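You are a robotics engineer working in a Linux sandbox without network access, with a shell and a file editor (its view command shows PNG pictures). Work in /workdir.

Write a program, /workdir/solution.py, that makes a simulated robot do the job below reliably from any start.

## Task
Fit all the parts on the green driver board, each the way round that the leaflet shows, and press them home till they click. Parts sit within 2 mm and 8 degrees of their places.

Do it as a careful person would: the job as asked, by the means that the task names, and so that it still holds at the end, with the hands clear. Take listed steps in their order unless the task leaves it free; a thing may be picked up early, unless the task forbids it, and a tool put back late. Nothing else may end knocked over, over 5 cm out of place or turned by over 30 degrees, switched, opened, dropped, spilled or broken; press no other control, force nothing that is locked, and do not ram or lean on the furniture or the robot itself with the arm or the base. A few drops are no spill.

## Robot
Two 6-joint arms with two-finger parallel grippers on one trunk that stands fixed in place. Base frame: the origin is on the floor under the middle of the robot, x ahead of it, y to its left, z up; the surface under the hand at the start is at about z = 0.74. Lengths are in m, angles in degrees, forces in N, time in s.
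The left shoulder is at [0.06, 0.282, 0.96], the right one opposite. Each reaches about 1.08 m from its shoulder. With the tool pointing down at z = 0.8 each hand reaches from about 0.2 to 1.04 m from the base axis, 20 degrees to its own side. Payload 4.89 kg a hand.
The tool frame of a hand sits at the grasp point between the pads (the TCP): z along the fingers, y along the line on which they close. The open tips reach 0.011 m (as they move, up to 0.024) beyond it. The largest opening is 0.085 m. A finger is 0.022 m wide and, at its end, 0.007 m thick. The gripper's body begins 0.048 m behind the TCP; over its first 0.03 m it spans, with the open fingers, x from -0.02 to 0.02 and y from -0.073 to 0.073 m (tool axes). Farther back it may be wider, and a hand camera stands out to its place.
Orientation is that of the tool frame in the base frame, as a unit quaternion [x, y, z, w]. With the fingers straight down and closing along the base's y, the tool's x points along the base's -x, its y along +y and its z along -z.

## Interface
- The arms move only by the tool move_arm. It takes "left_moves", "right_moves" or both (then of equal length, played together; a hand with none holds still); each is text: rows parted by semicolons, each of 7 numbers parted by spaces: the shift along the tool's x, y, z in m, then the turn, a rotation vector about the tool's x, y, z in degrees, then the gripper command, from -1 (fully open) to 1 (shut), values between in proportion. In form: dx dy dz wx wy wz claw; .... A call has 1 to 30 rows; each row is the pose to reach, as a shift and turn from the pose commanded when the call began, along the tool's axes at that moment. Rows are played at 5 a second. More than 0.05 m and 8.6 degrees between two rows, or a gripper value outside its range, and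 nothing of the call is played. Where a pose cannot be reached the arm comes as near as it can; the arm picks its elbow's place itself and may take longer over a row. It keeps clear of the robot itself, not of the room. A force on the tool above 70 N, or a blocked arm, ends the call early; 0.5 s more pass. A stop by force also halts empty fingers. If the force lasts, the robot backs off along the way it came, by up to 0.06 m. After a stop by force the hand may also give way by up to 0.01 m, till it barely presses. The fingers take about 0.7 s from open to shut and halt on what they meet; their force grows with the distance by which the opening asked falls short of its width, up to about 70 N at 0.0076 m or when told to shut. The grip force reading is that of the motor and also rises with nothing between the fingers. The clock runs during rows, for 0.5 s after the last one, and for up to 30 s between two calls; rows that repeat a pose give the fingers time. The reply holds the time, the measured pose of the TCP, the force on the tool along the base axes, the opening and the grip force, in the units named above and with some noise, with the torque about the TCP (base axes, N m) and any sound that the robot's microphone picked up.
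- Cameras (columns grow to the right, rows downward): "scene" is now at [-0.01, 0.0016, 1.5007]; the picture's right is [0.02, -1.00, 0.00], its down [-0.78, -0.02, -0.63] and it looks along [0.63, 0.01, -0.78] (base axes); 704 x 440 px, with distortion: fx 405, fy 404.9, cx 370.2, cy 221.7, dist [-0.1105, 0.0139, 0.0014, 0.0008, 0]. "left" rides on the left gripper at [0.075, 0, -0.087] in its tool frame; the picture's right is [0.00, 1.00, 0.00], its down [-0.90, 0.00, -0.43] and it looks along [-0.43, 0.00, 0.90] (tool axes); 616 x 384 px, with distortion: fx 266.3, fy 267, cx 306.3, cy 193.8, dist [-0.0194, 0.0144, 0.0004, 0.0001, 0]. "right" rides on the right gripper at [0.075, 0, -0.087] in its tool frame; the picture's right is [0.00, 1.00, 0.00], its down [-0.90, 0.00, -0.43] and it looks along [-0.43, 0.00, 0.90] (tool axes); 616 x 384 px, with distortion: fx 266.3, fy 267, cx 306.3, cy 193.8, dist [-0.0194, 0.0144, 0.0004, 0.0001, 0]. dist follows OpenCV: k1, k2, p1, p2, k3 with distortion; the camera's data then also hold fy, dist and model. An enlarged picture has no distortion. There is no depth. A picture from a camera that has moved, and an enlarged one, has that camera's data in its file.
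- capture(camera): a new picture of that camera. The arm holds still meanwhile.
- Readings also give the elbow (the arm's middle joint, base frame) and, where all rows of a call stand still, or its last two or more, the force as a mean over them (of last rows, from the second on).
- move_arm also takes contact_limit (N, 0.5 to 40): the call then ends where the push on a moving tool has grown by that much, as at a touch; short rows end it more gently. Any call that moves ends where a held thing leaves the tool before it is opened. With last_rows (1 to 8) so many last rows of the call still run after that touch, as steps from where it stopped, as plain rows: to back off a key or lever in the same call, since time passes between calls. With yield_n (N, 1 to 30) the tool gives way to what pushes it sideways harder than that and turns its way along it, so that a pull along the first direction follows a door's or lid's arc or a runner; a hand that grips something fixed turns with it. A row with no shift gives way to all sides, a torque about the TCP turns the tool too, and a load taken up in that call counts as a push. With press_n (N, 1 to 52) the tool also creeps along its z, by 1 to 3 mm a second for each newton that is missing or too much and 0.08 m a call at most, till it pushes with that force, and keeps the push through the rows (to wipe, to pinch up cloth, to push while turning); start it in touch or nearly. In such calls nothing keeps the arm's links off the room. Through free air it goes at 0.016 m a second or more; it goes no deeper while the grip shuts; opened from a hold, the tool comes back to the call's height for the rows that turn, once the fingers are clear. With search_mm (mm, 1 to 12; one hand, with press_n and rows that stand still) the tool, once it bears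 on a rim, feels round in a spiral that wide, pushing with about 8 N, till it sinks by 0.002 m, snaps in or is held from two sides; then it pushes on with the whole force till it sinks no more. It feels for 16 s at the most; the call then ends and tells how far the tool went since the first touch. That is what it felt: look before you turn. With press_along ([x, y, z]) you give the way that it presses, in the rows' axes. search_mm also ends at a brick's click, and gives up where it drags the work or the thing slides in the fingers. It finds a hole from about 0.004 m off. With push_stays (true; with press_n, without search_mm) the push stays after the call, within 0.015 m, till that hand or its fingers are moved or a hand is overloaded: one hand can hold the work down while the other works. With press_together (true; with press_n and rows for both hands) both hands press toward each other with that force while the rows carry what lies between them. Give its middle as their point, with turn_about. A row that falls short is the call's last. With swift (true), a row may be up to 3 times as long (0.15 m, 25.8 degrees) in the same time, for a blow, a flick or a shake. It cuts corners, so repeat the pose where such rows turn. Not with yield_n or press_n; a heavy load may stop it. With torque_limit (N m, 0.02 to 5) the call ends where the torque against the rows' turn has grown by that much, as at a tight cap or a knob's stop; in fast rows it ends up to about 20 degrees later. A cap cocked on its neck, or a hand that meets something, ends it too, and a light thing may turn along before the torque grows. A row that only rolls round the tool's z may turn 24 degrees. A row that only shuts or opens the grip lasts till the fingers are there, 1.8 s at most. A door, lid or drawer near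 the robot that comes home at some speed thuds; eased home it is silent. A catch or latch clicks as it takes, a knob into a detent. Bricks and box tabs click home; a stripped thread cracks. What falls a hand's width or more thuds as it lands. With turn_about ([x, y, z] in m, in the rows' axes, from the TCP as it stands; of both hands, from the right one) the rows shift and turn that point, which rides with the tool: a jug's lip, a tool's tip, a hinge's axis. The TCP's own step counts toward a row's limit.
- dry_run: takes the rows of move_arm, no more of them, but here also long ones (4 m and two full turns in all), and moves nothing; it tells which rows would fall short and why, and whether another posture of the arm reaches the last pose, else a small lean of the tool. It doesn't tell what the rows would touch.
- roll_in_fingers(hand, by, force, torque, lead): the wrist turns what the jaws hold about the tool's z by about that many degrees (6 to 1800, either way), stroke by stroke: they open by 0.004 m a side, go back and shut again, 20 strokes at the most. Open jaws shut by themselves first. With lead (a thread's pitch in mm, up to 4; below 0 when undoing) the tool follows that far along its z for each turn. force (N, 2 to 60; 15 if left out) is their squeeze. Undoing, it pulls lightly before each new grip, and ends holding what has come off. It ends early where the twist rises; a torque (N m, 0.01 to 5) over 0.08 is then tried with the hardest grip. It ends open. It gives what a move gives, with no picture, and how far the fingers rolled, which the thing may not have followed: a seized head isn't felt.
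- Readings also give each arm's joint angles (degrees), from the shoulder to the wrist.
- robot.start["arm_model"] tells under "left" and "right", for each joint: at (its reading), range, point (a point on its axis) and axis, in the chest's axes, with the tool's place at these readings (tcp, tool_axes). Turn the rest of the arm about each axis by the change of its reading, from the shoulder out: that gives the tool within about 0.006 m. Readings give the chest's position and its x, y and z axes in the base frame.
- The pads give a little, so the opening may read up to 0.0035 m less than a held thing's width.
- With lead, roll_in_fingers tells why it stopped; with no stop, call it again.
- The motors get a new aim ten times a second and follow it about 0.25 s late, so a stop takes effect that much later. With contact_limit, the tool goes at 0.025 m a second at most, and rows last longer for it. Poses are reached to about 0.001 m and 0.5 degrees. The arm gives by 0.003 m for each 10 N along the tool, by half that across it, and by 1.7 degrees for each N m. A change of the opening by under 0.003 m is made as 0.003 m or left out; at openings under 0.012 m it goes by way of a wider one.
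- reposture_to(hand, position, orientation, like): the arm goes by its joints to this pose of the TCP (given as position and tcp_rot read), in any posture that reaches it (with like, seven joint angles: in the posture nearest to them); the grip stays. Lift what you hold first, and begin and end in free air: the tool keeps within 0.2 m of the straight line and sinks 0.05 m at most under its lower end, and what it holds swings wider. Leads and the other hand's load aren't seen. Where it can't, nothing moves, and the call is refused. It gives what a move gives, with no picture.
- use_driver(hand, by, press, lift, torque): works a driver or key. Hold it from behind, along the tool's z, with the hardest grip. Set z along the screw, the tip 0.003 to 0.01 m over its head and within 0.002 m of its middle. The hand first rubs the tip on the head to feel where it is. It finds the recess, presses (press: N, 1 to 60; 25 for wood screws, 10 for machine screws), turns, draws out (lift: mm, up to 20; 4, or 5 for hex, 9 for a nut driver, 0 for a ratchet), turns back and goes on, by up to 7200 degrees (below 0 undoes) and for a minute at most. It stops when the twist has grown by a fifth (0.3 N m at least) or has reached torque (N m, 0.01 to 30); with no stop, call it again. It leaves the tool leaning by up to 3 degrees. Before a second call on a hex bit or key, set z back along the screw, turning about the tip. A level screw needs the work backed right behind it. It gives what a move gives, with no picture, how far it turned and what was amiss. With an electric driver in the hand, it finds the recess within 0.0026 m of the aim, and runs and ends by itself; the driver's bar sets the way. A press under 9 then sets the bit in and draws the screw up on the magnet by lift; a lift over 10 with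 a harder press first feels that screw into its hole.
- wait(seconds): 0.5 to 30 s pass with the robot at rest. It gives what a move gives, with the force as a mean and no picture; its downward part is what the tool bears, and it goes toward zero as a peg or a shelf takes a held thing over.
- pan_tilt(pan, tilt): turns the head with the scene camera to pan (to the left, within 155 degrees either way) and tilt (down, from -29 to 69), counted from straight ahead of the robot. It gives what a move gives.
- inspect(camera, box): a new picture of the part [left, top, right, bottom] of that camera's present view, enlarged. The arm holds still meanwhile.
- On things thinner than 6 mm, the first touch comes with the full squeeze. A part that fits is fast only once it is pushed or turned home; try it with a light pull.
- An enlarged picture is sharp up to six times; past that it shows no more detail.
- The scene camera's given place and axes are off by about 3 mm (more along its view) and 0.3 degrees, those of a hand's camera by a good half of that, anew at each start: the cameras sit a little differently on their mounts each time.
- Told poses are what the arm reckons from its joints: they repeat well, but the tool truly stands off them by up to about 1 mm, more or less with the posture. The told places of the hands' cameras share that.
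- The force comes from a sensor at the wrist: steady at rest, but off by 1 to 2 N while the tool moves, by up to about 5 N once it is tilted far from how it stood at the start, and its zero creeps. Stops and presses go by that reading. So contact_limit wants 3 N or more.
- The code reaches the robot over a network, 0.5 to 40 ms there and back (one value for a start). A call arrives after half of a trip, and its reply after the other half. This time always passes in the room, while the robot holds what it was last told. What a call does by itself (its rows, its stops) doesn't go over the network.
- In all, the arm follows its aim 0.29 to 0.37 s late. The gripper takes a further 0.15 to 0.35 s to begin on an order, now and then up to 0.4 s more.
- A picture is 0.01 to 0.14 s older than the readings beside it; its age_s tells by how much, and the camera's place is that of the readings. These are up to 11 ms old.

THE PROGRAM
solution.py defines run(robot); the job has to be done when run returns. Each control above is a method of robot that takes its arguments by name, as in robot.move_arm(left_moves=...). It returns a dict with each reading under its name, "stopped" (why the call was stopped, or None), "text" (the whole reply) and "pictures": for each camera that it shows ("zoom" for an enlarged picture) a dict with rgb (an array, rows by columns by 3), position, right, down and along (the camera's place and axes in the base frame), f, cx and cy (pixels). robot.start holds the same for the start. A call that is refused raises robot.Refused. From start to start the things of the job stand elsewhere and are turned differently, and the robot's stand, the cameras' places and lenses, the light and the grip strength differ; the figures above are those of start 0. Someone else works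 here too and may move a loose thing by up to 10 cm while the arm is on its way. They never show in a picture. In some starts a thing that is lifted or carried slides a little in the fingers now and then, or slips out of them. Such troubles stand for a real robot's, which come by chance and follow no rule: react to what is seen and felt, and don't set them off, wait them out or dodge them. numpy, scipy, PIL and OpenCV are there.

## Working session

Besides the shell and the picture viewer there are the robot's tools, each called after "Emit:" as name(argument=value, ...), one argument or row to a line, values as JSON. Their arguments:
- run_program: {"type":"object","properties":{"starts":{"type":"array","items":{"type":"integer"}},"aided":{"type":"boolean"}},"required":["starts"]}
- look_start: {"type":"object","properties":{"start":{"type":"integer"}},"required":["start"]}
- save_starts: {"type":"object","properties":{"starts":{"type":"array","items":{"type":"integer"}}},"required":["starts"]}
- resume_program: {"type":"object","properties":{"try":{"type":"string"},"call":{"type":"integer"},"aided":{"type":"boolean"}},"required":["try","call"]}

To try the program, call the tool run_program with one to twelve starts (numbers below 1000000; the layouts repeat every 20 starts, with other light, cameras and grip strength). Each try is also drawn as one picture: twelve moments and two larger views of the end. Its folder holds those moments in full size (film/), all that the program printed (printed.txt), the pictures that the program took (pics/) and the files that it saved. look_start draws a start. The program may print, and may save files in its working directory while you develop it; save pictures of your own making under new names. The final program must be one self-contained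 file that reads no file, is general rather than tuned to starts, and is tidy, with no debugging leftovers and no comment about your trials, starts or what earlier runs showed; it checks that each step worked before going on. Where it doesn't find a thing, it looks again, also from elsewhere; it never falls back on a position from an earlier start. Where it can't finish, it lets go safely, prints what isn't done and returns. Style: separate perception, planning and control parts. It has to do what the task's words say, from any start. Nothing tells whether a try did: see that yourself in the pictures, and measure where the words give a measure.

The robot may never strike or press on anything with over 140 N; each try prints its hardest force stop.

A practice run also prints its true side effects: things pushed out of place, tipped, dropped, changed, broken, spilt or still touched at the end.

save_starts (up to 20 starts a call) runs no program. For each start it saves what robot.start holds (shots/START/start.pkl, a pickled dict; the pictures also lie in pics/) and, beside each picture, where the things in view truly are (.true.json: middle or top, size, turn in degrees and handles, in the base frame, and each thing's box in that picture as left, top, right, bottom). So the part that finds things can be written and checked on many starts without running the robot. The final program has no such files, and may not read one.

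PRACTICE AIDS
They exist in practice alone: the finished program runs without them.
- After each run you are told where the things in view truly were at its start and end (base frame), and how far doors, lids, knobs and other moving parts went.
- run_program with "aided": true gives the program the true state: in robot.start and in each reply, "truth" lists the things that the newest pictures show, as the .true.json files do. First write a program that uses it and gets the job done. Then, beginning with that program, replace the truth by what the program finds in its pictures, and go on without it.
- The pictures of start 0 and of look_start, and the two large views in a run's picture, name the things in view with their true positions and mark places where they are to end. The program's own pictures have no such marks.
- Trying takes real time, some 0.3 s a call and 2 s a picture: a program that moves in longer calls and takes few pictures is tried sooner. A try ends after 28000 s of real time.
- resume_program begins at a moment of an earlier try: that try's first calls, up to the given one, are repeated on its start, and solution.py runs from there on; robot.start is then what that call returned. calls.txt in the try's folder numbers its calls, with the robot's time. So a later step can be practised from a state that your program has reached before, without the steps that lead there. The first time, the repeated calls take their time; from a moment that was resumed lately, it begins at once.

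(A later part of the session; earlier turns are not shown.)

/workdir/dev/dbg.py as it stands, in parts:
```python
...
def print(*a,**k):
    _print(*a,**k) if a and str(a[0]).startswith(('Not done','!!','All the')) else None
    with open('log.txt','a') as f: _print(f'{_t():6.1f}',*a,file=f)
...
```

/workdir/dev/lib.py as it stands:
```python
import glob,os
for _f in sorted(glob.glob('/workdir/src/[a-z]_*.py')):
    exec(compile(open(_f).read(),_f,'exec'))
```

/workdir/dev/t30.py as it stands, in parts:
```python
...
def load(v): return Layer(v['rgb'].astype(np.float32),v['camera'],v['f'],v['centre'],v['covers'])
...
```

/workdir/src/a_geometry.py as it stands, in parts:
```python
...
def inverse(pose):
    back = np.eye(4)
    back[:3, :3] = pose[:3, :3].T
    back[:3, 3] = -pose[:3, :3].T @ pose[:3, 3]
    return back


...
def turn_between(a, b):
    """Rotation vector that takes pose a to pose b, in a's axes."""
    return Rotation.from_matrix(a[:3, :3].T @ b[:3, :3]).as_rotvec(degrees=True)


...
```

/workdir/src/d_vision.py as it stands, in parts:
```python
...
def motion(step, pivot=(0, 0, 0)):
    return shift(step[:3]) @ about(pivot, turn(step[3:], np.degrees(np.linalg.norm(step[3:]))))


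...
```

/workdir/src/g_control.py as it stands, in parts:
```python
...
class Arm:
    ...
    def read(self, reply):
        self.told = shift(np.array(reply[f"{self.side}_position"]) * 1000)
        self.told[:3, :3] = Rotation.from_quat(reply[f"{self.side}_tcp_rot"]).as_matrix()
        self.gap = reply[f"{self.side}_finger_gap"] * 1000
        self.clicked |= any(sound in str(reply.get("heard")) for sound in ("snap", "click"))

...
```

```bash
cd /workdir; cat src/g_control.py src/h_job.py
```

```text
# ======================================================================================
# Control
# ======================================================================================

def camera_pose(picture):
    pose = frame(picture["right"], picture["down"], picture["along"], np.array(picture["position"]) * 1000)
    pose[:3, :3] = Rotation.from_matrix(pose[:3, :3]).as_matrix()
    return pose


def upright_tool(x, y, z):
    return frame(-X, Y, -Z, (x, y, z))


class Arm:
    """One arm with its gripper and its camera.  Its pose is that of the fingers, which may be off the told one."""

    def __init__(self, robot, side):
        self.robot, self.side = robot, side
        self.finger_offset, self.camera_fix, self.white = np.eye(4), np.eye(4), np.ones(3, np.float32)
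        self.opening, self.clicked = 85, False
        self.read(robot.start)
        picture = robot.start["pictures"][side]
        self.mount = inverse(self.pose) @ camera_pose(picture)
        self.lens = picture["f"], np.array([picture["cx"], picture["cy"]]), np.array(picture["rgb"].shape[1::-1])

    def read(self, reply):
        self.told = shift(np.array(reply[f"{self.side}_position"]) * 1000)
        self.told[:3, :3] = Rotation.from_quat(reply[f"{self.side}_tcp_rot"]).as_matrix()
        self.gap = reply[f"{self.side}_finger_gap"] * 1000
        self.clicked |= any(sound in str(reply.get("heard")) for sound in ("snap", "click"))

    @property
    def pose(self):
        return self.told @ self.finger_offset

    def play(self, poses, **options):
        """Go through the poses, one a row.  Returns why the arm stopped early, or None."""
        claw = np.clip(1 - self.opening / 42.5, -1, 1)
        poses = [pose @ inverse(self.finger_offset) for pose in poses]
        for first in range(0, len(poses), 30):
            start = poses[first - 1] if first else self.told
            rows = [(*(inverse(start) @ pose)[:3, 3] / 1000, *turn_between(start, pose), claw)
                    for pose in poses[first:first + 30]]
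            text = "; ".join(" ".join(f"{value:.5f}" for value in row) for row in rows)
            try:
                reply = self.robot.move_arm(**{f"{self.side}_moves": text}, **options)
            except self.robot.Refused as refusal:
                return str(refusal) or "refused"
            self.read(reply)
            if reply["stopped"]:
                return reply["stopped"]
        return None

    def go(self, pose):
        return self.play(straight(self.pose, pose) + [pose])

    def rise(self, height, way=Z):
        return self.go(shift(height * way) @ self.pose)

    def lower(self, pose, way=Z, force=3):
        """Line up over a pose and go down to it gently.  Returns how far short of it something stopped the hand."""
        def height():
            return (self.pose[:3, 3] - pose[:3, 3]) @ way

        top, near = (shift(distance * way) @ pose for distance in (height(), min(height(), 7)))
        self.play(straight(self.pose, top, 5, 3) + [top] + straight(top, near, 5) + straight(near, pose, 1.5) + [pose],
                  contact_limit=force)
        return height()

    def press(self, force, **options):
        """Push straight down with a force."""
        return self.play([self.pose] * 8, press_n=force, press_along=list(self.pose[:3, :3].T @ -Z), **options)

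    def set_opening(self, opening):
        self.opening = opening
        self.play([self.pose])

    def holds(self, move):
        """Whether the fingers are shut on something as wide as a move expects."""
        return (move.width - 1.1 if move.exact else 3) < self.gap < move.width + 1.6

    def fingers(self):
        return [apply(self.pose, solid.corners) for solid in finger_solids(self.gap)]

    def look(self, point, width, covers=None, backdrop=None):
        """An enlarged picture round a point, that many mm wide there."""
        f, centre, size = self.lens
        local = apply(inverse(self.told @ self.mount), point)
        half = np.clip(width / 2 * f / local[2], 52, size[0] / 2) * size / size[0]
        middle = np.clip(centre + f * local[:2] / local[2], half, size - half)
        return self.enlarge(np.hstack([middle - half, middle + half]), covers, backdrop)

    def enlarge(self, box, covers=None, backdrop=None):
        """A picture of a box of the camera's view.  Unless told otherwise, the fingers count as covering it."""
        picture = self.robot.inspect(camera=self.side, box=[int(round(edge)) for edge in box])["pictures"]["zoom"]
        rgb = cv2.GaussianBlur(picture["rgb"].astype(np.float32) * self.white, (0, 0), 0.7)
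        return Layer(rgb, camera_pose(picture) @ self.camera_fix, picture["f"], (picture["cx"], picture["cy"]),
                     self.fingers() if covers is None else covers, backdrop)


# ======================================================================================
# The job
# ======================================================================================

PARKING = {"left": upright_tool(370, 500, 1100), "right": upright_tool(370, -370, 1100)}
FINGER_BOXES = ((130, 215, 250, 290), (365, 215, 485, 290))  # where a camera sees its open fingertips
CLEAR_BOX = (143, 20, 473, 226)                              # where it sees past them
SURVEY_SHIFTS = ((0, 0, 0), (-50, 30, 40), (10, 110, 20), (-30, -110, 20))
MOVES_PER_PART = 14


class Job:
    """What is known of the table, and the steps of the work."""

    def __init__(self, robot):
        self.arms = {side: Arm(robot, side) for side in ("left", "right")}
        self.chains = {side: Chain(robot.start, side) for side in self.arms}
        self.board = None
        self.things = []  # the loose things, those last handled first
        self.fitted = []
        self.out = set(self.arms)

    # ---- Getting about

    def terrain(self, without=None):
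        return Terrain(self.board, self.fitted, [thing for thing in self.things if thing is not without])

    def travel(self, arm, pose, load=None):
        """Move a hand over everything to a pose.  Returns whether it got there."""
        def miss():
            return np.linalg.norm(arm.pose[:3, 3] - pose[:3, 3])

        stopped = arm.play(route(self.chains[arm.side], self.terrain(), arm.pose, pose, max(arm.gap, arm.opening), load))
        if not stopped and miss() > 2:
            stopped = arm.go(pose)
        return not stopped and miss() < 3

    def park(self, side):
        if side in self.out:
            self.travel(self.arms[side], PARKING[side])
            self.out.remove(side)

    def use(self, side):
        """An arm, with the other one out of its way."""
        for other in self.out - {side}:
            self.park(other)
        self.out.add(side)
        return self.arms[side]

    # ---- Getting ready

    def set_up(self):
        """Find the board and the loose things, and gauge both arms.  Returns whether the board was found."""
        for x in (600, 720, 480):
            views = {}
            for side, arm in self.arms.items():
                arm.go(upright_tool(x, 150 * self.chains[side].outward, 1120))
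                views[side] = arm.enlarge((0, 0, *arm.lens[2]))
            board = find_board(list(views.values()))
            if board is not None:
                break
        else:
            return False
        for side, arm in self.arms.items():
            arm.white = white_balance(views[side], board)
        self.stand_board(board, TABLE_HEIGHT)
        self.survey()
        tables = [self.gauge(side) for side in ("right", "left")]
        self.stand_board(self.board, np.mean(tables))
        return True

    def stand_board(self, pose, table):
        """Take a pose for the board's, set level on the table."""
        self.board = shift(pose[:2, 3], table) @ turn(Z, np.degrees(np.arctan2(pose[1, 0], pose[0, 0])))

    def gauge(self, side):
        """Find how a camera and its fingers truly sit on their arm.  Returns the table's height by touch."""
        arm, chain = self.use(side), self.chains[side]
        places = free_places(self.board, self.terrain())
        places = sorted(places, key=lambda place: np.linalg.norm(place[:2] - (400, 100 * chain.outward)))
        fixes = []
        for place in places[:3] or [self.board[:3, 3] - 220 * X]:
            self.travel(arm, upright_tool(*place + 45 * Z))
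            views = [arm.enlarge(box, ()) for box in FINGER_BOXES]
            fixes.append((*find_camera_fix(views, arm.pose), arm.pose, views))
            if fixes[-1][0] > 0.6:
                break
        _, fix, tool, finger_views = max(fixes, key=lambda fix: fix[0])

        arm.set_opening(0)
        arm.lower(upright_tool(*arm.pose[:2, 3], self.board[2, 3] + tip_reach(0) - 8))
        table = arm.pose[2, 3] - tip_reach(0)
        arm.rise(20)
        self.stand_board(self.board, table if abs(table - TABLE_HEIGHT) < 6 else TABLE_HEIGHT)

        arm.opening = 85
        centre, views = apply(self.board, SOCKET_TOP * Z), []
        for roll in (-120, 0, 120):
            self.travel(arm, chain.tool(centre + 95 * Z, -Z, roll) @ shift(-15, 0, 0))
            views.append(arm.look(centre, 230))
        arm.camera_fix, arm.finger_offset, board = calibrate(fix, tool, finger_views, self.board, views)
        self.stand_board(board, self.board[2, 3])
        return self.board[2, 3]

    # ---- Finding things

    def backdrop(self):
        return board_shape(self.fitted, [BASE_PLATE, *STANDS]), self.board

    def on_board(self, thing):
        return np.all(np.abs(apply(inverse(self.board), thing.middle)[:2]) < BASE_PLATE.bounds[1, :2] + 8)

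    def survey(self, offset=(0, 0, 0)):
        """Look the table over from above.  Things that have not moved keep what is known of them."""
        views = []
        for ahead in (30, -195):
            for side in sorted(self.arms, key=lambda side: side not in self.out):
                arm = self.arms[side]
                arm.opening = 85
                self.out.add(side)
                self.travel(arm, upright_tool(*self.board[:3, 3] + offset + (ahead, 175 * self.chains[side].outward, 290)))
                views.append(arm.enlarge(CLEAR_BOX))
        known = [thing for thing in self.things if thing.kind]
        strays = [thing for thing in known if self.on_board(thing)]
        found = [next((old for old in known if old.distance(new) < 7), new) for new in find_things(views, self.board)
                 if all(new.distance(stray) > 18 for stray in strays)]
        self.things = list(dict.fromkeys(strays + found))

    def look_for(self, kind, offset=(0, 0, 0)):
        """Look the table over, and the board for a part of a kind that may have fallen on it."""
        self.survey(offset)
        arm = self.use("left" if self.board[1, 3] + offset[1] > 0 else "right")
        self.travel(arm, upright_tool(*self.board[:3, 3] + (15, offset[1] / 4, 185)))
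        for stray in find_strays(arm.enlarge(CLEAR_BOX, backdrop=self.backdrop()), self.board, kind.colour)[:4]:
            if all(stray.distance(thing) > 14 for thing in self.things):
                self.things.insert(0, stray)
                if self.examine(stray, [kind]):
                    return

    def examine(self, thing, kinds=None):
        """Look at a thing closely from two sides.  It is forgotten if it is no loose part."""
        middle = thing.middle
        plan = viewpoints(self.chains, {side: arm.mount for side, arm in self.arms.items()}, self.terrain(), middle)
        if plan:
            arm, chain = self.use(plan[0]), self.chains[plan[0]]
            arm.opening = VIEWING_GAP
            views = []
            for tool in sorted(plan[1], key=lambda tool: abs(chain.roll(tool) - chain.roll(arm.pose))):
                self.travel(arm, tool)
                views.append(arm.look(middle, 1.6 * max(thing.length, 20) + 40, backdrop=self.backdrop()))
            kind, pose, quality = recognise(kinds or [kind for kind in KINDS if kind.colour == thing.colour], views, middle)
            part = Thing.part(kind, settled(kind, pose, self.board))
            others = [other.middle for other in self.things if other.kind and other is not thing]
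            others += [apply(self.board @ seat.pose, seat.kind.shape.middle) for seat in self.fitted]
            if quality > GOOD_FIT and all(np.linalg.norm(part.middle - other) > 7 for other in others):
                thing.colour, thing.outline, thing.kind, thing.pose = part.colour, part.outline, part.kind, part.pose
                return True
        self.things.remove(thing)
        return False

    def find(self, kind, passed):
        """A loose part of a kind, with its pose and those of its neighbours known; None if none is seen."""
        length = np.linalg.norm((kind.shape.high - kind.shape.low)[:2])
        for offset in (None, *SURVEY_SHIFTS):
            if offset:
                self.look_for(kind, offset)
            any_colour = offset is SURVEY_SHIFTS[-1]
            candidates = [thing for thing in self.things if thing not in passed and thing.kind in (None, kind)
                          and (any_colour or thing.colour == kind.colour)]
            candidates.sort(key=lambda thing: -2 if self.on_board(thing) else -1 if thing.kind else abs(thing.length - length))
            for thing in candidates:
                if (thing.kind or self.examine(thing, KINDS if any_colour else None)) and thing.kind is kind:
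                    for other in list(self.things):
                        if not other.kind and other.distance(thing) < 22 + other.length:
                            self.examine(other)
                    return thing
            if passed:
                break
        return None

    # ---- Handling parts

    def take(self, thing, move):
        """Grip a part.  Returns its pose in the tool's frame, or None."""
        kind, arm = thing.kind, self.use(move.side)
        arm.opening = move.width + FINGER_PLAY
        way = way_out(thing.pose @ move.grip)
        if not self.travel(arm, shift(28 * way) @ thing.pose @ move.grip):
            return None
        pose = confirm(kind, thing.pose, arm.look(thing.middle, 30 + 2 * kind.shape.radius))
        if pose is None:
            self.things.remove(thing)
            self.look_for(kind)
            return None

        tool = pose @ move.grip
        tips = apply(tool, tip_points(round(arm.opening)))
        feel = 1.5 if (tips[:, 2] - floor_at(self.board, tips)).min() < 1.6 else 0  # For a thin part, feel for the floor.
        if arm.lower(shift(-feel * way) @ tool, way) < feel + 2:
            held = inverse(move.grip)
            held[[0, 2], 3] = (inverse(arm.pose) @ pose)[[0, 2], 3]
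            arm.set_opening(0)
            if arm.holds(move):
                self.things.remove(thing)
                return held
            arm.set_opening(move.width + FINGER_PLAY)
        arm.rise(30, way)
        thing.kind = None
        return None

    def carry(self, arm, kind, move, held, height):
        """Bring a held part to a height over its target.  Returns its pose in the hand as seen there, or None."""
        for _ in range(2):
            arrived = self.travel(arm, shift(height * Z) @ move.target @ inverse(held), apply(held, kind.shape.corners))
            if arm.gap < 3:
                self.look_for(kind)
                return None
            if arrived:
                return self.see_held(arm, kind, held) if move.exact else held
        self.put_down(arm, kind, move, held)
        return None

    def see_held(self, arm, kind, held):
        view = arm.look(apply(arm.pose @ held, kind.shape.middle), 3 * kind.shape.radius, ())
        seen, quality = find_in_hand(kind, held, arm.pose, view)
        return seen if quality > 0.2 else held

    def let_go(self, arm, kind, held):
        """Open the fingers and draw them off.  Returns the part as it was left."""
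        thing = Thing.part(kind, arm.pose @ held)
        arm.set_opening(max(arm.gap, 6) + FINGER_PLAY)
        arm.rise(26, way_out(arm.pose))
        self.things.insert(0, thing)
        return thing

    def set_down(self, arm, kind, move, held):
        """Rest a held part on the table or the mat."""
        held = self.carry(arm, kind, move, held, 12)
        if held is None:
            return
        short = arm.lower(shift(-4 * Z) @ move.target @ inverse(held)) - 4
        thing = self.let_go(arm, kind, held)
        if move.exact and abs(short) < 2.5 and thing.pose[2, 2] > 0.96:
            thing.pose = settled(kind, at_rest(kind, thing.pose), self.board)
        else:
            thing.kind = None

    def put_down(self, arm, kind, move, held):
        """Be rid of a held part: on a free place if one can be reached, else on whatever is under it."""
        arm.rise(15)
        aside = plan_put_down(self.chains, self.terrain(), self.board, kind, move, arm.pose, held)
        if aside:
            self.travel(arm, shift(12 * Z) @ aside.target @ inverse(held), apply(held, kind.shape.corners))
        drop = apply(arm.pose @ held, kind.shape.corners)[:, 2].min() - self.board[2, 3] + 3
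        arm.lower(shift(-drop * Z) @ arm.pose)
        self.things.remove(self.let_go(arm, kind, held))
        self.look_for(kind)

    def insert(self, arm, seat, move, held):
        """Bring a held part into its socket and push it.  Returns whether it clicked home."""
        kind = seat.kind
        way_round = inverse(self.board @ shift(PROUD * Z) @ seat.pose) @ move.target
        held = self.carry(arm, kind, move, held, kind.entry + 4)
        if held is None:
            return False
        for attempt in range(3):
            if attempt:
                arm.rise(6)
                held = self.see_held(arm, kind, held)
            covers = arm.fingers() + [apply(arm.pose @ held, kind.shape.points)]
            view = arm.look(apply(self.board, seat.pose[:3, 3]), 130, covers)
            board, quality = refine_board(self.board, self.fitted, view)
            if quality > GOOD_FIT:
                self.stand_board(board, self.board[2, 3])
            tool = self.board @ seat.pose @ way_round @ inverse(held)
            arm.clicked = False
            short = arm.lower(tool, force=5)
            if short < kind.entry + 2.5 and not arm.clicked and arm.gap > 3:
                arm.press(25, **({"search_mm": 3 + attempt} if short > 3.5 else {}))
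            if arm.clicked or arm.gap < 3 or arm.pose[2, 3] - tool[2, 3] < kind.entry - 2:
                break
        else:
            self.put_down(arm, kind, move, held)
            return False
        thing = self.let_go(arm, kind, held)
        if arm.clicked:
            self.things.remove(thing)
            return True
        return self.press_home(thing, seat, arm.side)

    def press_home(self, thing, seat, side):
        """Press a part that sits in its socket with the shut fingertips, till it clicks.  Returns whether it is home."""
        plan = plan_press(self.chains, Terrain(self.board, [*self.fitted, seat], [t for t in self.things if t is not thing]),
                          self.board, seat, side)
        home = False
        if plan:
            arm, tool = self.use(plan[0]), plan[1]
            arm.rise(10)
            arm.opening, arm.clicked = 0, False
            if self.travel(arm, shift((seat.kind.entry + 6) * Z) @ tool):
                short = arm.lower(shift(-2 * Z) @ tool, force=4) - 2
                for force in (25, 38, 51) if -1.5 < short < seat.kind.entry - 1 else ():
                    if not arm.clicked:
                        arm.press(force)
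                home = arm.clicked or (short > -1.5 and abs(arm.pose[2, 3] - tool[2, 3]) < 1)
                arm.rise(20)
        self.things.remove(thing)
        if not home:
            self.look_for(seat.kind)
        return home

    def fit(self, seat):
        """Fit a part at a seat, by as many moves as it takes.  Returns whether it is home."""
        shunned, passed, pressed = [], [], False
        for _ in range(MOVES_PER_PART):
            thing = self.find(seat.kind, passed)
            if thing is None:
                return False
            if not pressed and sits_in(self.board, seat, thing.pose):
                pressed = True
                if self.press_home(thing, seat, min(self.out)):
                    return True
                continue
            move = plan_move(self.chains, self.terrain(thing), self.board, thing.kind, thing.pose, seat, shunned)
            if move is None:
                passed.append(thing)
                continue
            held = self.take(thing, move)
            if held is None:
                shunned.append(move)
            elif not move.seats:
                self.set_down(self.arms[move.side], seat.kind, move, held)
            elif self.insert(self.arms[move.side], seat, move, held):
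                return True
        return False

    def work(self):
        """Fit the parts in the leaflet's order, and go back to any that failed."""
        for second_round in (False, True):
            for seat in SEATS:
                if seat not in self.fitted:
                    if second_round:
                        self.things = []
                        self.look_for(seat.kind)
                    if self.fit(seat):
                        self.fitted.append(seat)
        for side in self.arms:
            self.park(side)


def run(robot):
    job = Job(robot)
    if not job.set_up():
        print("Not done: the driver board was not found.")
        return
    job.work()
    missing = [f"{seat.kind.name} ({seat.label})" for seat in SEATS if seat not in job.fitted]
    print("Not done: " + ", ".join(missing) + "." if missing else "All the parts are home.")
```

```bash
cd /workdir; cat dev/dbg.py dev/ed.py dev/lg.py dev/ins.py dev/sh.py dev/build.py
```

```text
import time as _time, pickle as _pickle, functools as _ft
_N=[0]; _JOB=[None]; _T0=_time.time()
_NOW=[0]; _CALLS=[0]
def _t(): return _NOW[0]
_print=print
def print(*a,**k):
    _print(*a,**k) if a and str(a[0]).startswith(('Not done','!!','All the')) else None
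    with open('log.txt','a') as f: _print(f'{_t():6.1f}',*a,file=f)
def _pack(v): return dict(rgb=np.clip(v.rgb,0,255).astype(np.uint8),camera=v.camera,f=v.f,centre=v.centre,covers=v.covers,fitted=[SEATS.index(x) for x in _JOB[0].fitted],board=_JOB[0].board,bd=v.backdrop is not None)
def _save(tag,shape,pose,views,**extra):
    _N[0]+=1; ims=[]
    for v in views:
        im=v.rgb[:,:,::-1]; im=np.clip(255*(im/max(np.percentile(im,99.5),100))**0.8,0,255).astype(np.uint8).copy()
        o=outline_points(shape,pose,v,True) if pose is not None else None
        if o is not None:
            for p in o[1]: cv2.circle(im,(int(p[0]*16),int(p[1]*16)),14,(255,0,255),-1,cv2.LINE_AA,4)
        ims.append(cv2.resize(im,(616,385)))
    name=f'd{_N[0]:03d}_{tag}'.replace(' ','')
    cv2.imwrite(name+'.jpg',np.hstack(ims)); _pickle.dump(dict(views=[_pack(v) for v in views],pose=pose,**extra),open(name+'.pkl','wb')); return name[:4]
def _r(x,n=1): return np.round(x,n).tolist()
def _diff(a,b,m=np.zeros(3)): return _r(apply(b,m)-apply(a,m),2),_r(a[:3,:3]@turn_between(a,b))
def _wrap(name,after,owner=None):
    old=getattr(owner,name) if owner else globals()[name]
    @_ft.wraps(old)
    def new(*a,**k):
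        t=_time.process_time(); r=old(*a,**k); after(r,_time.process_time()-t,*a,**k); return r
    setattr(owner,name,new) if owner else globals().__setitem__(name,new)
_wrap('__init__',lambda r,t,s,robot:_JOB.__setitem__(0,s),Job)
_wrap('find_board',lambda r,t,views:print('board',None if r is None else _r(r[:3,3]),_save('board',board_shape([]),r,views),_r(t)))
_wrap('find_camera_fix',lambda r,t,views,tool:print('fix',_r(r[0],2),_r(r[1][:3,3],2),_save('fix',Shape(pad_solids(85.1)),views[0].camera@inverse(r[1])@inverse(views[0].camera)@tool,views,tool=tool)))
_wrap('gauge',lambda r,t,s,side:print('table',side,_r(r,2)),Job)
_wrap('find_things',lambda r,t,views,board,*a:print('things',len(r),' '.join('PDBRGOY'[x.colour]+'%.0f,%.0f'%tuple(apply(inverse(board),x.middle)[:2]) for x in r),_save('survey',None,None,views,board=board)))
_wrap('recognise',lambda r,t,kinds,views,guess:print('recognise',r[0].name,'q',_r(r[2],2),'at',_r(apply(inverse(_JOB[0].board)@r[1],r[0].shape.middle)),'off',_r(apply(r[1],r[0].shape.middle)-guess),'up',_r(r[1][2,:3],2),_save('rec_'+r[0].name,r[0].shape,r[1],views,guess=guess,kind=r[0].name),_r(t)))
def _c(r,t,kind,pose,view): print('  confirm',None if r is None else (_diff(pose,r,kind.shape.middle),_r(rate_pose(kind.shape,r,[view])[1],2)),_save('conf_'+kind.name,kind.shape,pose if r is None else r,[view],prior=pose,kind=kind.name))
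_wrap('confirm',_c)
_wrap('find_in_hand',lambda r,t,kind,held,tool,view:print('  in hand',_diff(held,r[0],kind.shape.middle),_r(r[1],2),_save('held_'+kind.name,kind.shape,tool@r[0],[view],held=held,tool=tool,kind=kind.name)))
_wrap('refine_board',lambda r,t,board,fitted,view:print('  board',_diff(board,r[0],apply(inverse(board),view.on_level(view.size/2,776))),_r(r[1],2),_save('reg',board_shape(fitted),r[0],[view],prior=board,fitted=[SEATS.index(s) for s in fitted])))
def _p(r,t,chains,terrain,board,kind,pose,seat,*a):
    print('PLAN',kind.name,seat.label,None if r is None else (r.side,'seat' if r.seats else 'table','w',_r(r.width),'' if r.exact else 'LOOSE','lean',_r(lean_of(pose@r.grip),0),_r(lean_of(r.target@r.grip),0),'cam',_r((pose@r.grip)[2,0],1),'up',_r(r.target[2,:3],2),'to',_r(r.target[:3,3],0),'cost',_r(r.cost,2)),_r(t))
_wrap('plan_move',_p)
def _rd(r,t,s,reply):
    s.reply=reply; s.force=np.array(reply[s.side+'_wrist_force']); _NOW[0]=reply['time_s']
    if reply.get('heard'): print('  heard',reply['heard'])
_wrap('read',_rd,Arm)
def _pl(r,t,s,poses,**o):
    if r and ('contact_limit' not in o or 'left the tool' in r or 'passed its limit' in r): print('  STOP',s.side,r[:230])
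    extra={k:v for k,v in s.reply.items() if not k.startswith(('left','right','chest','head','pict','text','time','stopped','truth','stops so','hardest','heard'))}
    if 'press_n' in o: print('  press',o['press_n'],o.get('search_mm',''),_r(s.pose[:3,3]-_LAST[0][:3,3],2),_r(s.force),_r(s.gap),extra or '')
    elif extra: print('  reply',extra)
_wrap('play',_pl,Arm)
_LAST=[None]
def _lo(r,t,s,pose,*a,**k): _LAST[0]=pose; print('  lower',_r(s.pose[:3,3]-pose[:3,3],2),_r(s.force),'touch' if s.reply['stopped'] else '')
_wrap('lower',_lo,Arm)
_wrap('set_opening',lambda r,t,s,o:print('  opening',_r(o),_r(s.gap),s.reply[s.side+'_gripper_force'],_r(s.force)),Arm)
_wrap('travel',lambda r,t,s,arm,pose,*a,**k:r or print('  travel failed',arm.side,_r(pose[:3,3],0),_diff(pose,arm.pose),arm.reply[arm.side+'_joint angles']),Job)
_wrap('calibrate',lambda r,t,fix,tool,fv,board,bv:print('calibrate',_r(r[0][:3,3],2),_r(turn_between(np.eye(4),r[0]),2),'off',_r(r[1][:2,3],2),'board',_r(r[2][:3,3],2),_save('cal',board_shape([]),r[2],[v.corrected(r[0]) for v in bv])))
_wrap('find_strays',lambda r,t,view,board,colour:print('strays',[(*_r(apply(inverse(board),x.middle)[:2],0),round(x.length)) for x in r],_save('strays',None,None,[view],colour=colour)))
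_wrap('fit',lambda r,t,s,seat:print('== FIT',seat.kind.name,seat.label,r,'call',_CALLS[0]),Job)
_wrap('press_home',lambda r,t,s,*a:print('  press_home',r),Job)
_wrap('put_down',lambda r,t,s,*a:print('  PUT DOWN'),Job)
class _Robot:
    def __init__(s,r): s._r=r
    def __getattr__(s,n):
        if n in ('move_arm','inspect'): _CALLS[0]+=1
        return getattr(s._r,n)
_run0=run
def run(robot): _run0(_Robot(robot))
def sub(f,a,b):
    f='/workdir/src/'+f if '/' not in f else f
    s=open(f).read(); assert s.count(a)==1,(f,a,s.count(a)); open(f,'w').write(s.replace(a,b))
def between(f,a,b,new):
    f='/workdir/src/'+f if '/' not in f else f
    s=open(f).read(); assert s.count(a)==1,(a,s.count(a)); i=s.index(a); j=s.index(b,i+1) if b else len(s); open(f,'w').write(s[:i]+new+s[j:])
import sys,re
d=sys.argv[1]; a=float(sys.argv[2]) if len(sys.argv)>2 else 0; b=float(sys.argv[3]) if len(sys.argv)>3 else 1e9
brief=len(sys.argv)>4
import glob
d=glob.glob('/workdir/runs/%03d_start%s'%(int(d.split('_')[0]),d.split('_')[1]))[0]
last=None; out=[]
for l in open(d+'/log.txt'):
    m=re.match(r' *([\d.]+) (.*)',l)
    if not m: out.append('\n'+l.rstrip()); continue
    t=float(m[1]); s=m[2]
    if not a<=t<=b: continue
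    if 'it sank and bears' in s: continue
    s=re.sub(r"\{'the \w+ tool went since the first touch': \[.*\]\}",'',s)
    s=re.sub(r"stopped in row \d+ \(\w+ hand\): ",'',s)
    s=s.replace("'",'').replace(', ',',').replace('-0.0,','0,').replace('-0.0]','0]').replace('.0,',',').replace('.0]',']').replace('recognise','rec').replace('opening','op').replace('confirm','cf').replace('in hand','ih').replace('lean,','').replace('cost,','c').replace('((','(')
    if s.startswith('  op'): s='  '+' '.join(s.split()[:3])
    if s.startswith('things'): s=s if not brief else ' '.join(s.split()[:2]+s.split()[-1:])
    if brief and s.startswith(('  board','  ih')): continue
    s=s[:200]
    if s.startswith('  '): out.append(' |'+s.strip())
    else: out.append('\n%d %s'%(t,s))
print(''.join(out))
import sys,re,glob
for d in sorted(glob.glob('/workdir/runs/%03d_start*'%int(sys.argv[1]))):
    print('---',d[-10:])
    cur=None; n=0
    for l in open(d+'/log.txt'):
        m=re.match(r' *([\d.]+) (.*)',l)
        if not m: continue
        s=m[2]
        if s.startswith(('PLAN','==','things','recog')):
            if cur and 'T' in cur[1]: print(cur[0],cur[1])
            cur=None
            if "'seat'" in s: cur=['%4d %s %s'%(float(m[1]),s[5:11],re.search(r"\('(\w)",s)[1]),'']; n=0
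        elif cur:
            v=re.search(r'\[([-\d., ]+)\]',s)
            v=v and ','.join('%.1f'%float(x) for x in v[1].split(','))
            if s.startswith('  in hand'): cur[1]+=' h(%s)'%v.split(',')[0]; n=1
            elif s.startswith('  lower') and n: cur[1]+=' T(%s)'%v
            elif s.startswith('  press '): cur[1]+=' p%s(%s)'%(s.split()[1],v)
            elif 'heard' in s: cur[1]+=' !'
            elif s.startswith('  opening') and n: cur[1]+=' O'
import sys,glob,cv2,numpy as np
# usage: sh.py run cols width d001 d002 ...
run,cols,w=sys.argv[1],int(sys.argv[2]),int(sys.argv[3]); tiles=[]
for n in sys.argv[4:]:
    r=run
    if ':' in n: r,n=n.split(':'); r=glob.glob(f'/workdir/runs/{r}')[0]
    else: r=glob.glob(f'/workdir/runs/{run}')[0]
    for f in sorted(glob.glob(f'{r}/d{int(n):03d}*.jpg')):
        im=cv2.imread(f)
        for i in range(im.shape[1]//616):
            t=cv2.resize(im[:,616*i:616*i+616],(w,w*385//616),interpolation=cv2.INTER_AREA); cv2.putText(t,f.split('/')[-2][4:]+' '+f.split('/')[-1][:-4],(3,14),0,0.5,(0,255,255),1); tiles.append(t)
while len(tiles)%cols: tiles.append(tiles[0]*0)
cv2.imwrite('/workdir/tmp/a.png',np.vstack([np.hstack(tiles[i:i+cols]) for i in range(0,len(tiles),cols)]))
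import glob,sys
parts=[open(f).read() for f in sorted(glob.glob('/workdir/src/[a-z]_*.py'))]
for f in sys.argv[1:]: parts.append('\n\n'+open(f).read())
if len(sys.argv)>1: parts.append('''
_run=run
def run(robot):
    try: _run(robot)
    except Exception:
        import traceback; print('CRASH',traceback.format_exc()); print('!! crash',traceback.format_exc()[-200:])
''')
open('/workdir/solution.py','w').write(''.join(parts))
```

```bash
cd /workdir; cat dev/t18.py | head -30; cat dev/t31.py; cat dev/t30.py; cat start0/pics/000_left.json; ls runs/013_start8 | head -20; ls runs/013_start8/pics | tail -5
```

```text
from util import *
import pickle,glob,sys,re
K={k.name:k for k in KINDS}
def load(f):
    d=pickle.load(open(f,'rb')); d['views']=[Layer(v['rgb'].astype(np.float32),v['camera'],v['f'],v['centre'],v['covers'],(board_shape([SEATS[i] for i in v['fitted']],[BASE_PLATE,*STANDS]),v['board']) if v.get('bd') else None) for v in d['views']]; return d
def bundle(items,fixslack=(4,4,6,0.4,0.4,0.4),stages=((0.7,7,4),(0.35,5,3),(0.12,5,4)),fscale=0):
    # items: [shape,pose,views,slack]
    fix=np.eye(4); n=len(items); N=6*n+6
    scale=np.array([1]*3+[np.pi/180]*3)
    stiff=np.diag(np.hstack([1/(np.array(it[3])*scale)**2 for it in items]+[1/(np.array(fixslack)*scale)**2])); moved=np.zeros(N)
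    for grain,reach,rounds in stages:
        for _ in range(rounds):
            S,O,W=[],[],[]
            for i,(shape,pose,views,_) in enumerate(items):
                c=apply(pose,shape.middle)
                for v in views:
                    l=v.at_grain(grain,c); l.camera=v.told@fix
                    e=find_edges(shape,pose,l,reach,grain<0.3)
                    if e is None: continue
                    s,o=edge_slopes(e,l,c); sc,_=edge_slopes(e,l,l.camera[:3,3])
                    row=np.zeros((len(o),N)); row[:,6*i:6*i+6]=s; row[:,-6:]=-sc@np.kron(np.eye(2),l.camera[:3,:3])
                    S.append(row);O.append(o);W.append(e.strengths)
            S,O,W=np.vstack(S),np.hstack(O),np.hstack(W); step=np.zeros(N)
            for spread in grain*np.array([reach,reach/2,2,1.5]):
                t=W/(1+((O-S@step)/spread)**2)/(6*grain)**2
                step=np.linalg.solve(S.T@(S*t[:,None])+stiff,S.T@(O*t)-stiff@moved)
            moved+=step
            for i,it in enumerate(items):
                s=step[6*i:6*i+6]; it[1]=shift(s[:3])@about(apply(it[1],it[0].middle),turn(s[3:],np.degrees(np.linalg.norm(s[3:]))))@it[1]
            s=step[-6:]; fix=fix@shift(s[:3])@turn(s[3:],np.degrees(np.linalg.norm(s[3:])))
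from util import *
import pickle,glob,re
from t18 import load
np.set_printoptions(suppress=True,precision=2)
# stands
b0=shift(660.2,105,739.7)@turn(Z,-90)
for n,i in ((120,0),(128,1),(233,2)):
    d=load(glob.glob(f'../runs/013_start7/d{n:03d}*.pkl')[0]); s=Shape([STANDS[i]])
    for v in d['views']: v.backdrop=None
    best=max(((lambda p:(rate_pose(s,p,d['views']),p))(fit_pose(s,b0@shift(0,dy,0),d['views'],slack=(20,20,0.01,0.01,0.01,5))) for dy in (0,4,8)),key=lambda x:x[0][0])
    print(i,best[0],apply(inverse(b0)@best[1],s.middle),apply(inverse(d['views'][0].backdrop[1] if 0 else b0),d['guess']))
print(apply(inverse(b0),pickle.load(open(glob.glob('../runs/013_start7/d114*.pkl')[0],'rb'))['board'][:3,3]), turn_between(b0,pickle.load(open(glob.glob('../runs/013_start7/d114*.pkl')[0],'rb'))['board']))
for f,kind,up in (('12/d066',DRIVER,Z),('12/d076',DRIVER,Z),('7/d112',KNOB,Y),('7/d129',KNOB,Y)):
    d=load(glob.glob('../runs/013_start'+f+'*.pkl')[0]); V=d['views']
    print(f,'old',np.array(rate_pose(kind.shape,d['pose'],V)))
    for sc,p in match_attitudes(kind.shape,attitudes_of(kind,False),V,d['guess'],14)[:6]:
        p1=fit_pose(kind.shape,p,V,slack=(20,20,20,0.1,0.1,40)); p2=fit_pose(kind.shape,p1,V,NEAR_FIT); p3=fit_pose(kind.shape,p,V)
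        print('  ',round(sc),p[2,:3],np.array(rate_pose(kind.shape,p1,V)),apply(p1,kind.shape.middle),'|',p2[2,:3],np.array(rate_pose(kind.shape,p2,V)),'|',p3[2,:3],np.array(rate_pose(kind.shape,p3,V)))
from util import *
import pickle,glob,sys
def load(v): return Layer(v['rgb'].astype(np.float32),v['camera'],v['f'],v['centre'],v['covers'])
def ortho(views,board,z,scale=1.0):
    xs,ys=np.meshgrid(np.arange(-380,380,1/scale),np.arange(190,-190,-1/scale))
    P=apply(board,np.stack([xs,ys,0*xs+z],-1)); out=np.zeros(xs.shape+(3,),np.float32); best=np.full(xs.shape,9e9)
    for v in views:
        px=v.project(P); ok=v.shows(px); d=np.linalg.norm(P[...,:2]-v.camera[:2,3],axis=-1)
        m=ok&(d<best); out[m]=sample(v.rgb,px)[m]; best[m]=d[m]
    im=np.clip(out[...,::-1]*255/np.percentile(out,99),0,255).astype(np.uint8).copy()
    for s in STANDS+[MAT,BASE_PLATE]:
        (a,b,_),(c,d,_)=s.bounds; cv2.rectangle(im,(int((a+380)*scale),int((190-d)*scale)),(int((c+380)*scale),int((190-b)*scale)),(255,0,255),1)
    return im
if __name__=='__main__':
    ims=[]
    for f in ['7/d002','7/d114','8/d002','8/d183','12/d002','4/d002']:
        d=pickle.load(open(glob.glob('../runs/013_start'+f+'*.pkl')[0],'rb')); im=ortho([load(v) for v in d['views']],d['board'],12); cv2.putText(im,f,(3,14),0,0.5,(0,255,255),1); ims.append(im)
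    sheet(ims,2,'../tmp/a.png')
{"position": [0.4976, 0.2871, 1.123], "right": [0.0004, 1.0, 0.0011], "down": [0.9023, -0.0008, 0.431], "along": [0.431, 0.0008, -0.9023], "f": 266.3, "cx": 306.3, "cy": 193.8, "fy": 267.0, "dist": [-0.0194, 0.0144, 0.0004, 0.0001, 0], "model": "radial", "age_s": 0.019}calls.txt
d001_board.jpg
d001_board.pkl
d002_survey.jpg
d002_survey.pkl
d003_fix.jpg
d003_fix.pkl
d004_cal.jpg
d004_cal.pkl
d005_fix.jpg
d005_fix.pkl
d006_cal.jpg
d006_cal.pkl
d007_rec_controller.jpg
d007_rec_controller.pkl
d008_conf_controller.jpg
d008_conf_controller.pkl
d009_held_controller.jpg
d009_held_controller.pkl
d010_reg.jpg
994_zoom.png
996_zoom.json
996_zoom.png
998_zoom.json
998_zoom.png
```

```bash
cd /workdir/dev; cat util.py; cat > t32.py <<'E'
from util import *
import pickle,glob,re
from scipy.optimize import least_squares
np.set_printoptions(suppress=True,precision=2,linewidth=200)
for run in sorted(glob.glob('../runs/013_start*')):
    D=[]
    for f in sorted(glob.glob(run+'/d*held*.pkl')):
        d=pickle.load(open(f,'rb')); D.append((d['tool'],d['views'][0]['camera'],f[-30:]))
    log=open(run+'/log.txt').read()
    # split by side using PLAN lines
    side={}; cur=None
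    for l in log.split('\n'):
        m=re.search(r"PLAN.*\('(left|right)'",l)
        if m: cur=m[1]
        m=re.search(r'in hand.* d(\d+)',l)
        if m: side[int(m[1])]=cur
    for s in ('left','right'):
        E=[(t,c) for t,c,f in D if side.get(int(re.search(r'd(\d\d\d)_',f)[1]))==s]
        if len(E)<5: continue
        M0=inverse(E[0][0])@E[0][1]
        def res(x,base=True):
            out=[]
            for t,c in E:
                p=t@M0@motion(x[:6]*([1]*3+[np.pi/180]*3))
                if base:
                    p=p.copy(); p[:3,3]+=x[6:9]; p[:3,:3]=motion(np.r_[0,0,0,x[9:12]*np.pi/180])[:3,:3]@p[:3,:3]
                out.append(np.r_[c[:3,3]-p[:3,3],2*turn_between(p,c)])
            return np.r_[np.hstack(out),0.05*x]
        a=least_squares(res,np.zeros(12),kwargs=dict(base=False)); b=least_squares(res,np.zeros(12))
        f=lambda r:r.fun[:-12].reshape(-1,6).std(0)*([1]*3+[.5]*3)
        print(run[-8:],s,len(E),'rigid',f(a),'with base',f(b),b.x[6:])
E
python t32.py
```

```text
from lib import *
import json
def view_of(pic,fix=np.eye(4),bal=(1,1,1)):
    cam=frame(pic['right'],pic['down'],pic['along'],np.array(pic['position'])*1000)
    u,_,vt=np.linalg.svd(cam[:3,:3]); cam[:3,:3]=u@vt
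    return Layer(cv2.GaussianBlur(pic['rgb'].astype(np.float32)*np.float32(bal),(0,0),0.7),cam@fix,pic['f'],(pic['cx']-OFF,pic['cy']-OFF))
OFF=0.0
def view_file(f,**k):
    pic=json.load(open(f[:-4]+'.json')); pic['rgb']=cv2.imread(f)[:,:,::-1]; return view_of(pic,**k)
def overlay(shape,pose,view,crop=None,size=None,txt='',gain=None):
    im=view.rgb[:,:,::-1]; im=np.clip(255*(im/max(np.percentile(im,99.5),100))**0.8,0,255).astype(np.uint8).copy()
    if pose is not None:
        o=outline_points(shape,pose,view,True)
        if o is not None:
            for p in o[1]: cv2.circle(im,(int(p[0]*16),int(p[1]*16)),14,(255,0,255),-1,cv2.LINE_AA,4)
    if crop:
        c=view.project(apply(pose,shape.middle)) if pose is not None else view.size/2
        im=cv2.getRectSubPix(im,(crop,crop),(float(c[0]),float(c[1])))
    im=im[::-1,::-1].copy()
    if size: im=cv2.resize(im,(size,size*im.shape[0]//im.shape[1]),interpolation=cv2.INTER_AREA)
    cv2.putText(im,txt,(3,14),0,0.45,(0,255,255),1); return im
def sheet(ims,cols,out):
    ims=list(ims)
    while len(ims)%cols: ims.append(ims[0]*0)
    cv2.imwrite(out,np.vstack([np.hstack(ims[i:i+cols]) for i in range(0,len(ims),cols)]))
def atts(ups,n=24): return [turn(Z,a)@align(u,Z) for u in ups for a in np.arange(n)*360/n]
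AX=[Z,-Z,X,-X,Y,-Y]
def unpack(d):
    v=Layer(d['rgb'].astype(np.float32),d['camera'],d['f'],d['centre']); v.tool=d.get('tool'); v.gap=d.get('gap'); return v
3_start0 left 25 rigid [0.24 0.46 0.21 0.06 0.07 0.05] with base [0.16 0.2  0.17 0.04 0.05 0.05] [ 0.1  -0.67 -1.19  0.07 -0.01 -0.06]
3_start0 right 17 rigid [0.25 0.31 0.14 0.06 0.06 0.05] with base [0.15 0.24 0.14 0.05 0.04 0.05] [-0.52  0.05  0.55  0.06  0.01 -0.08]
_start12 left 84 rigid [0.31 0.38 0.23 0.06 0.05 0.05] with base [0.17 0.16 0.2  0.05 0.05 0.05] [ 0.3  -0.6  -0.95  0.03 -0.04  0.03]
_start12 right 22 rigid [0.27 0.2  0.17 0.04 0.07 0.03] with base [0.18 0.16 0.18 0.04 0.05 0.03] [-0.33 -0.29  0.41  0.04 -0.04  0.02]
_start15 left 17 rigid [0.5  0.56 0.14 0.06 0.06 0.04] with base [0.12 0.22 0.16 0.04 0.04 0.04] [ 0.68  0.75 -1.41 -0.08  0.01  0.05]
_start15 right 15 rigid [0.26 0.33 0.26 0.05 0.05 0.05] with base [0.17 0.12 0.18 0.04 0.04 0.05] [ 0.55 -0.53  0.7  -0.05  0.02  0.01]
3_start4 left 31 rigid [0.37 0.31 0.21 0.06 0.07 0.04] with base [0.16 0.16 0.17 0.05 0.04 0.04] [-0.78 -0.73 -1.36  0.04 -0.04  0.02]
3_start4 right 37 rigid [0.27 0.3  0.18 0.05 0.04 0.05] with base [0.16 0.16 0.14 0.04 0.04 0.05] [-0.48  0.57  0.74  0.02 -0.03  0.01]
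3_start7 left 27 rigid [0.47 0.45 0.31 0.07 0.06 0.06] with base [0.14 0.19 0.16 0.05 0.04 0.04] [-0.49  0.9  -1.31 -0.06  0.1  -0.06]
3_start7 right 10 rigid [0.22 0.29 0.12 0.06 0.09 0.05] with base [0.15 0.17 0.11 0.02 0.04 0.04] [ 0.61  0.22  0.74 -0.04  0.08 -0.05]
3_start8 left 89 rigid [0.31 0.35 0.21 0.05 0.06 0.05] with base [0.18 0.16 0.16 0.04 0.04 0.04] [-0.6   0.64 -1.27 -0.05  0.01 -0.03]
3_start8 right 16 rigid [0.25 0.42 0.27 0.04 0.06 0.07] with base [0.26 0.19 0.19 0.04 0.05 0.04] [ 0.62  0.53  0.52 -0.07  0.02 -0.05]
```

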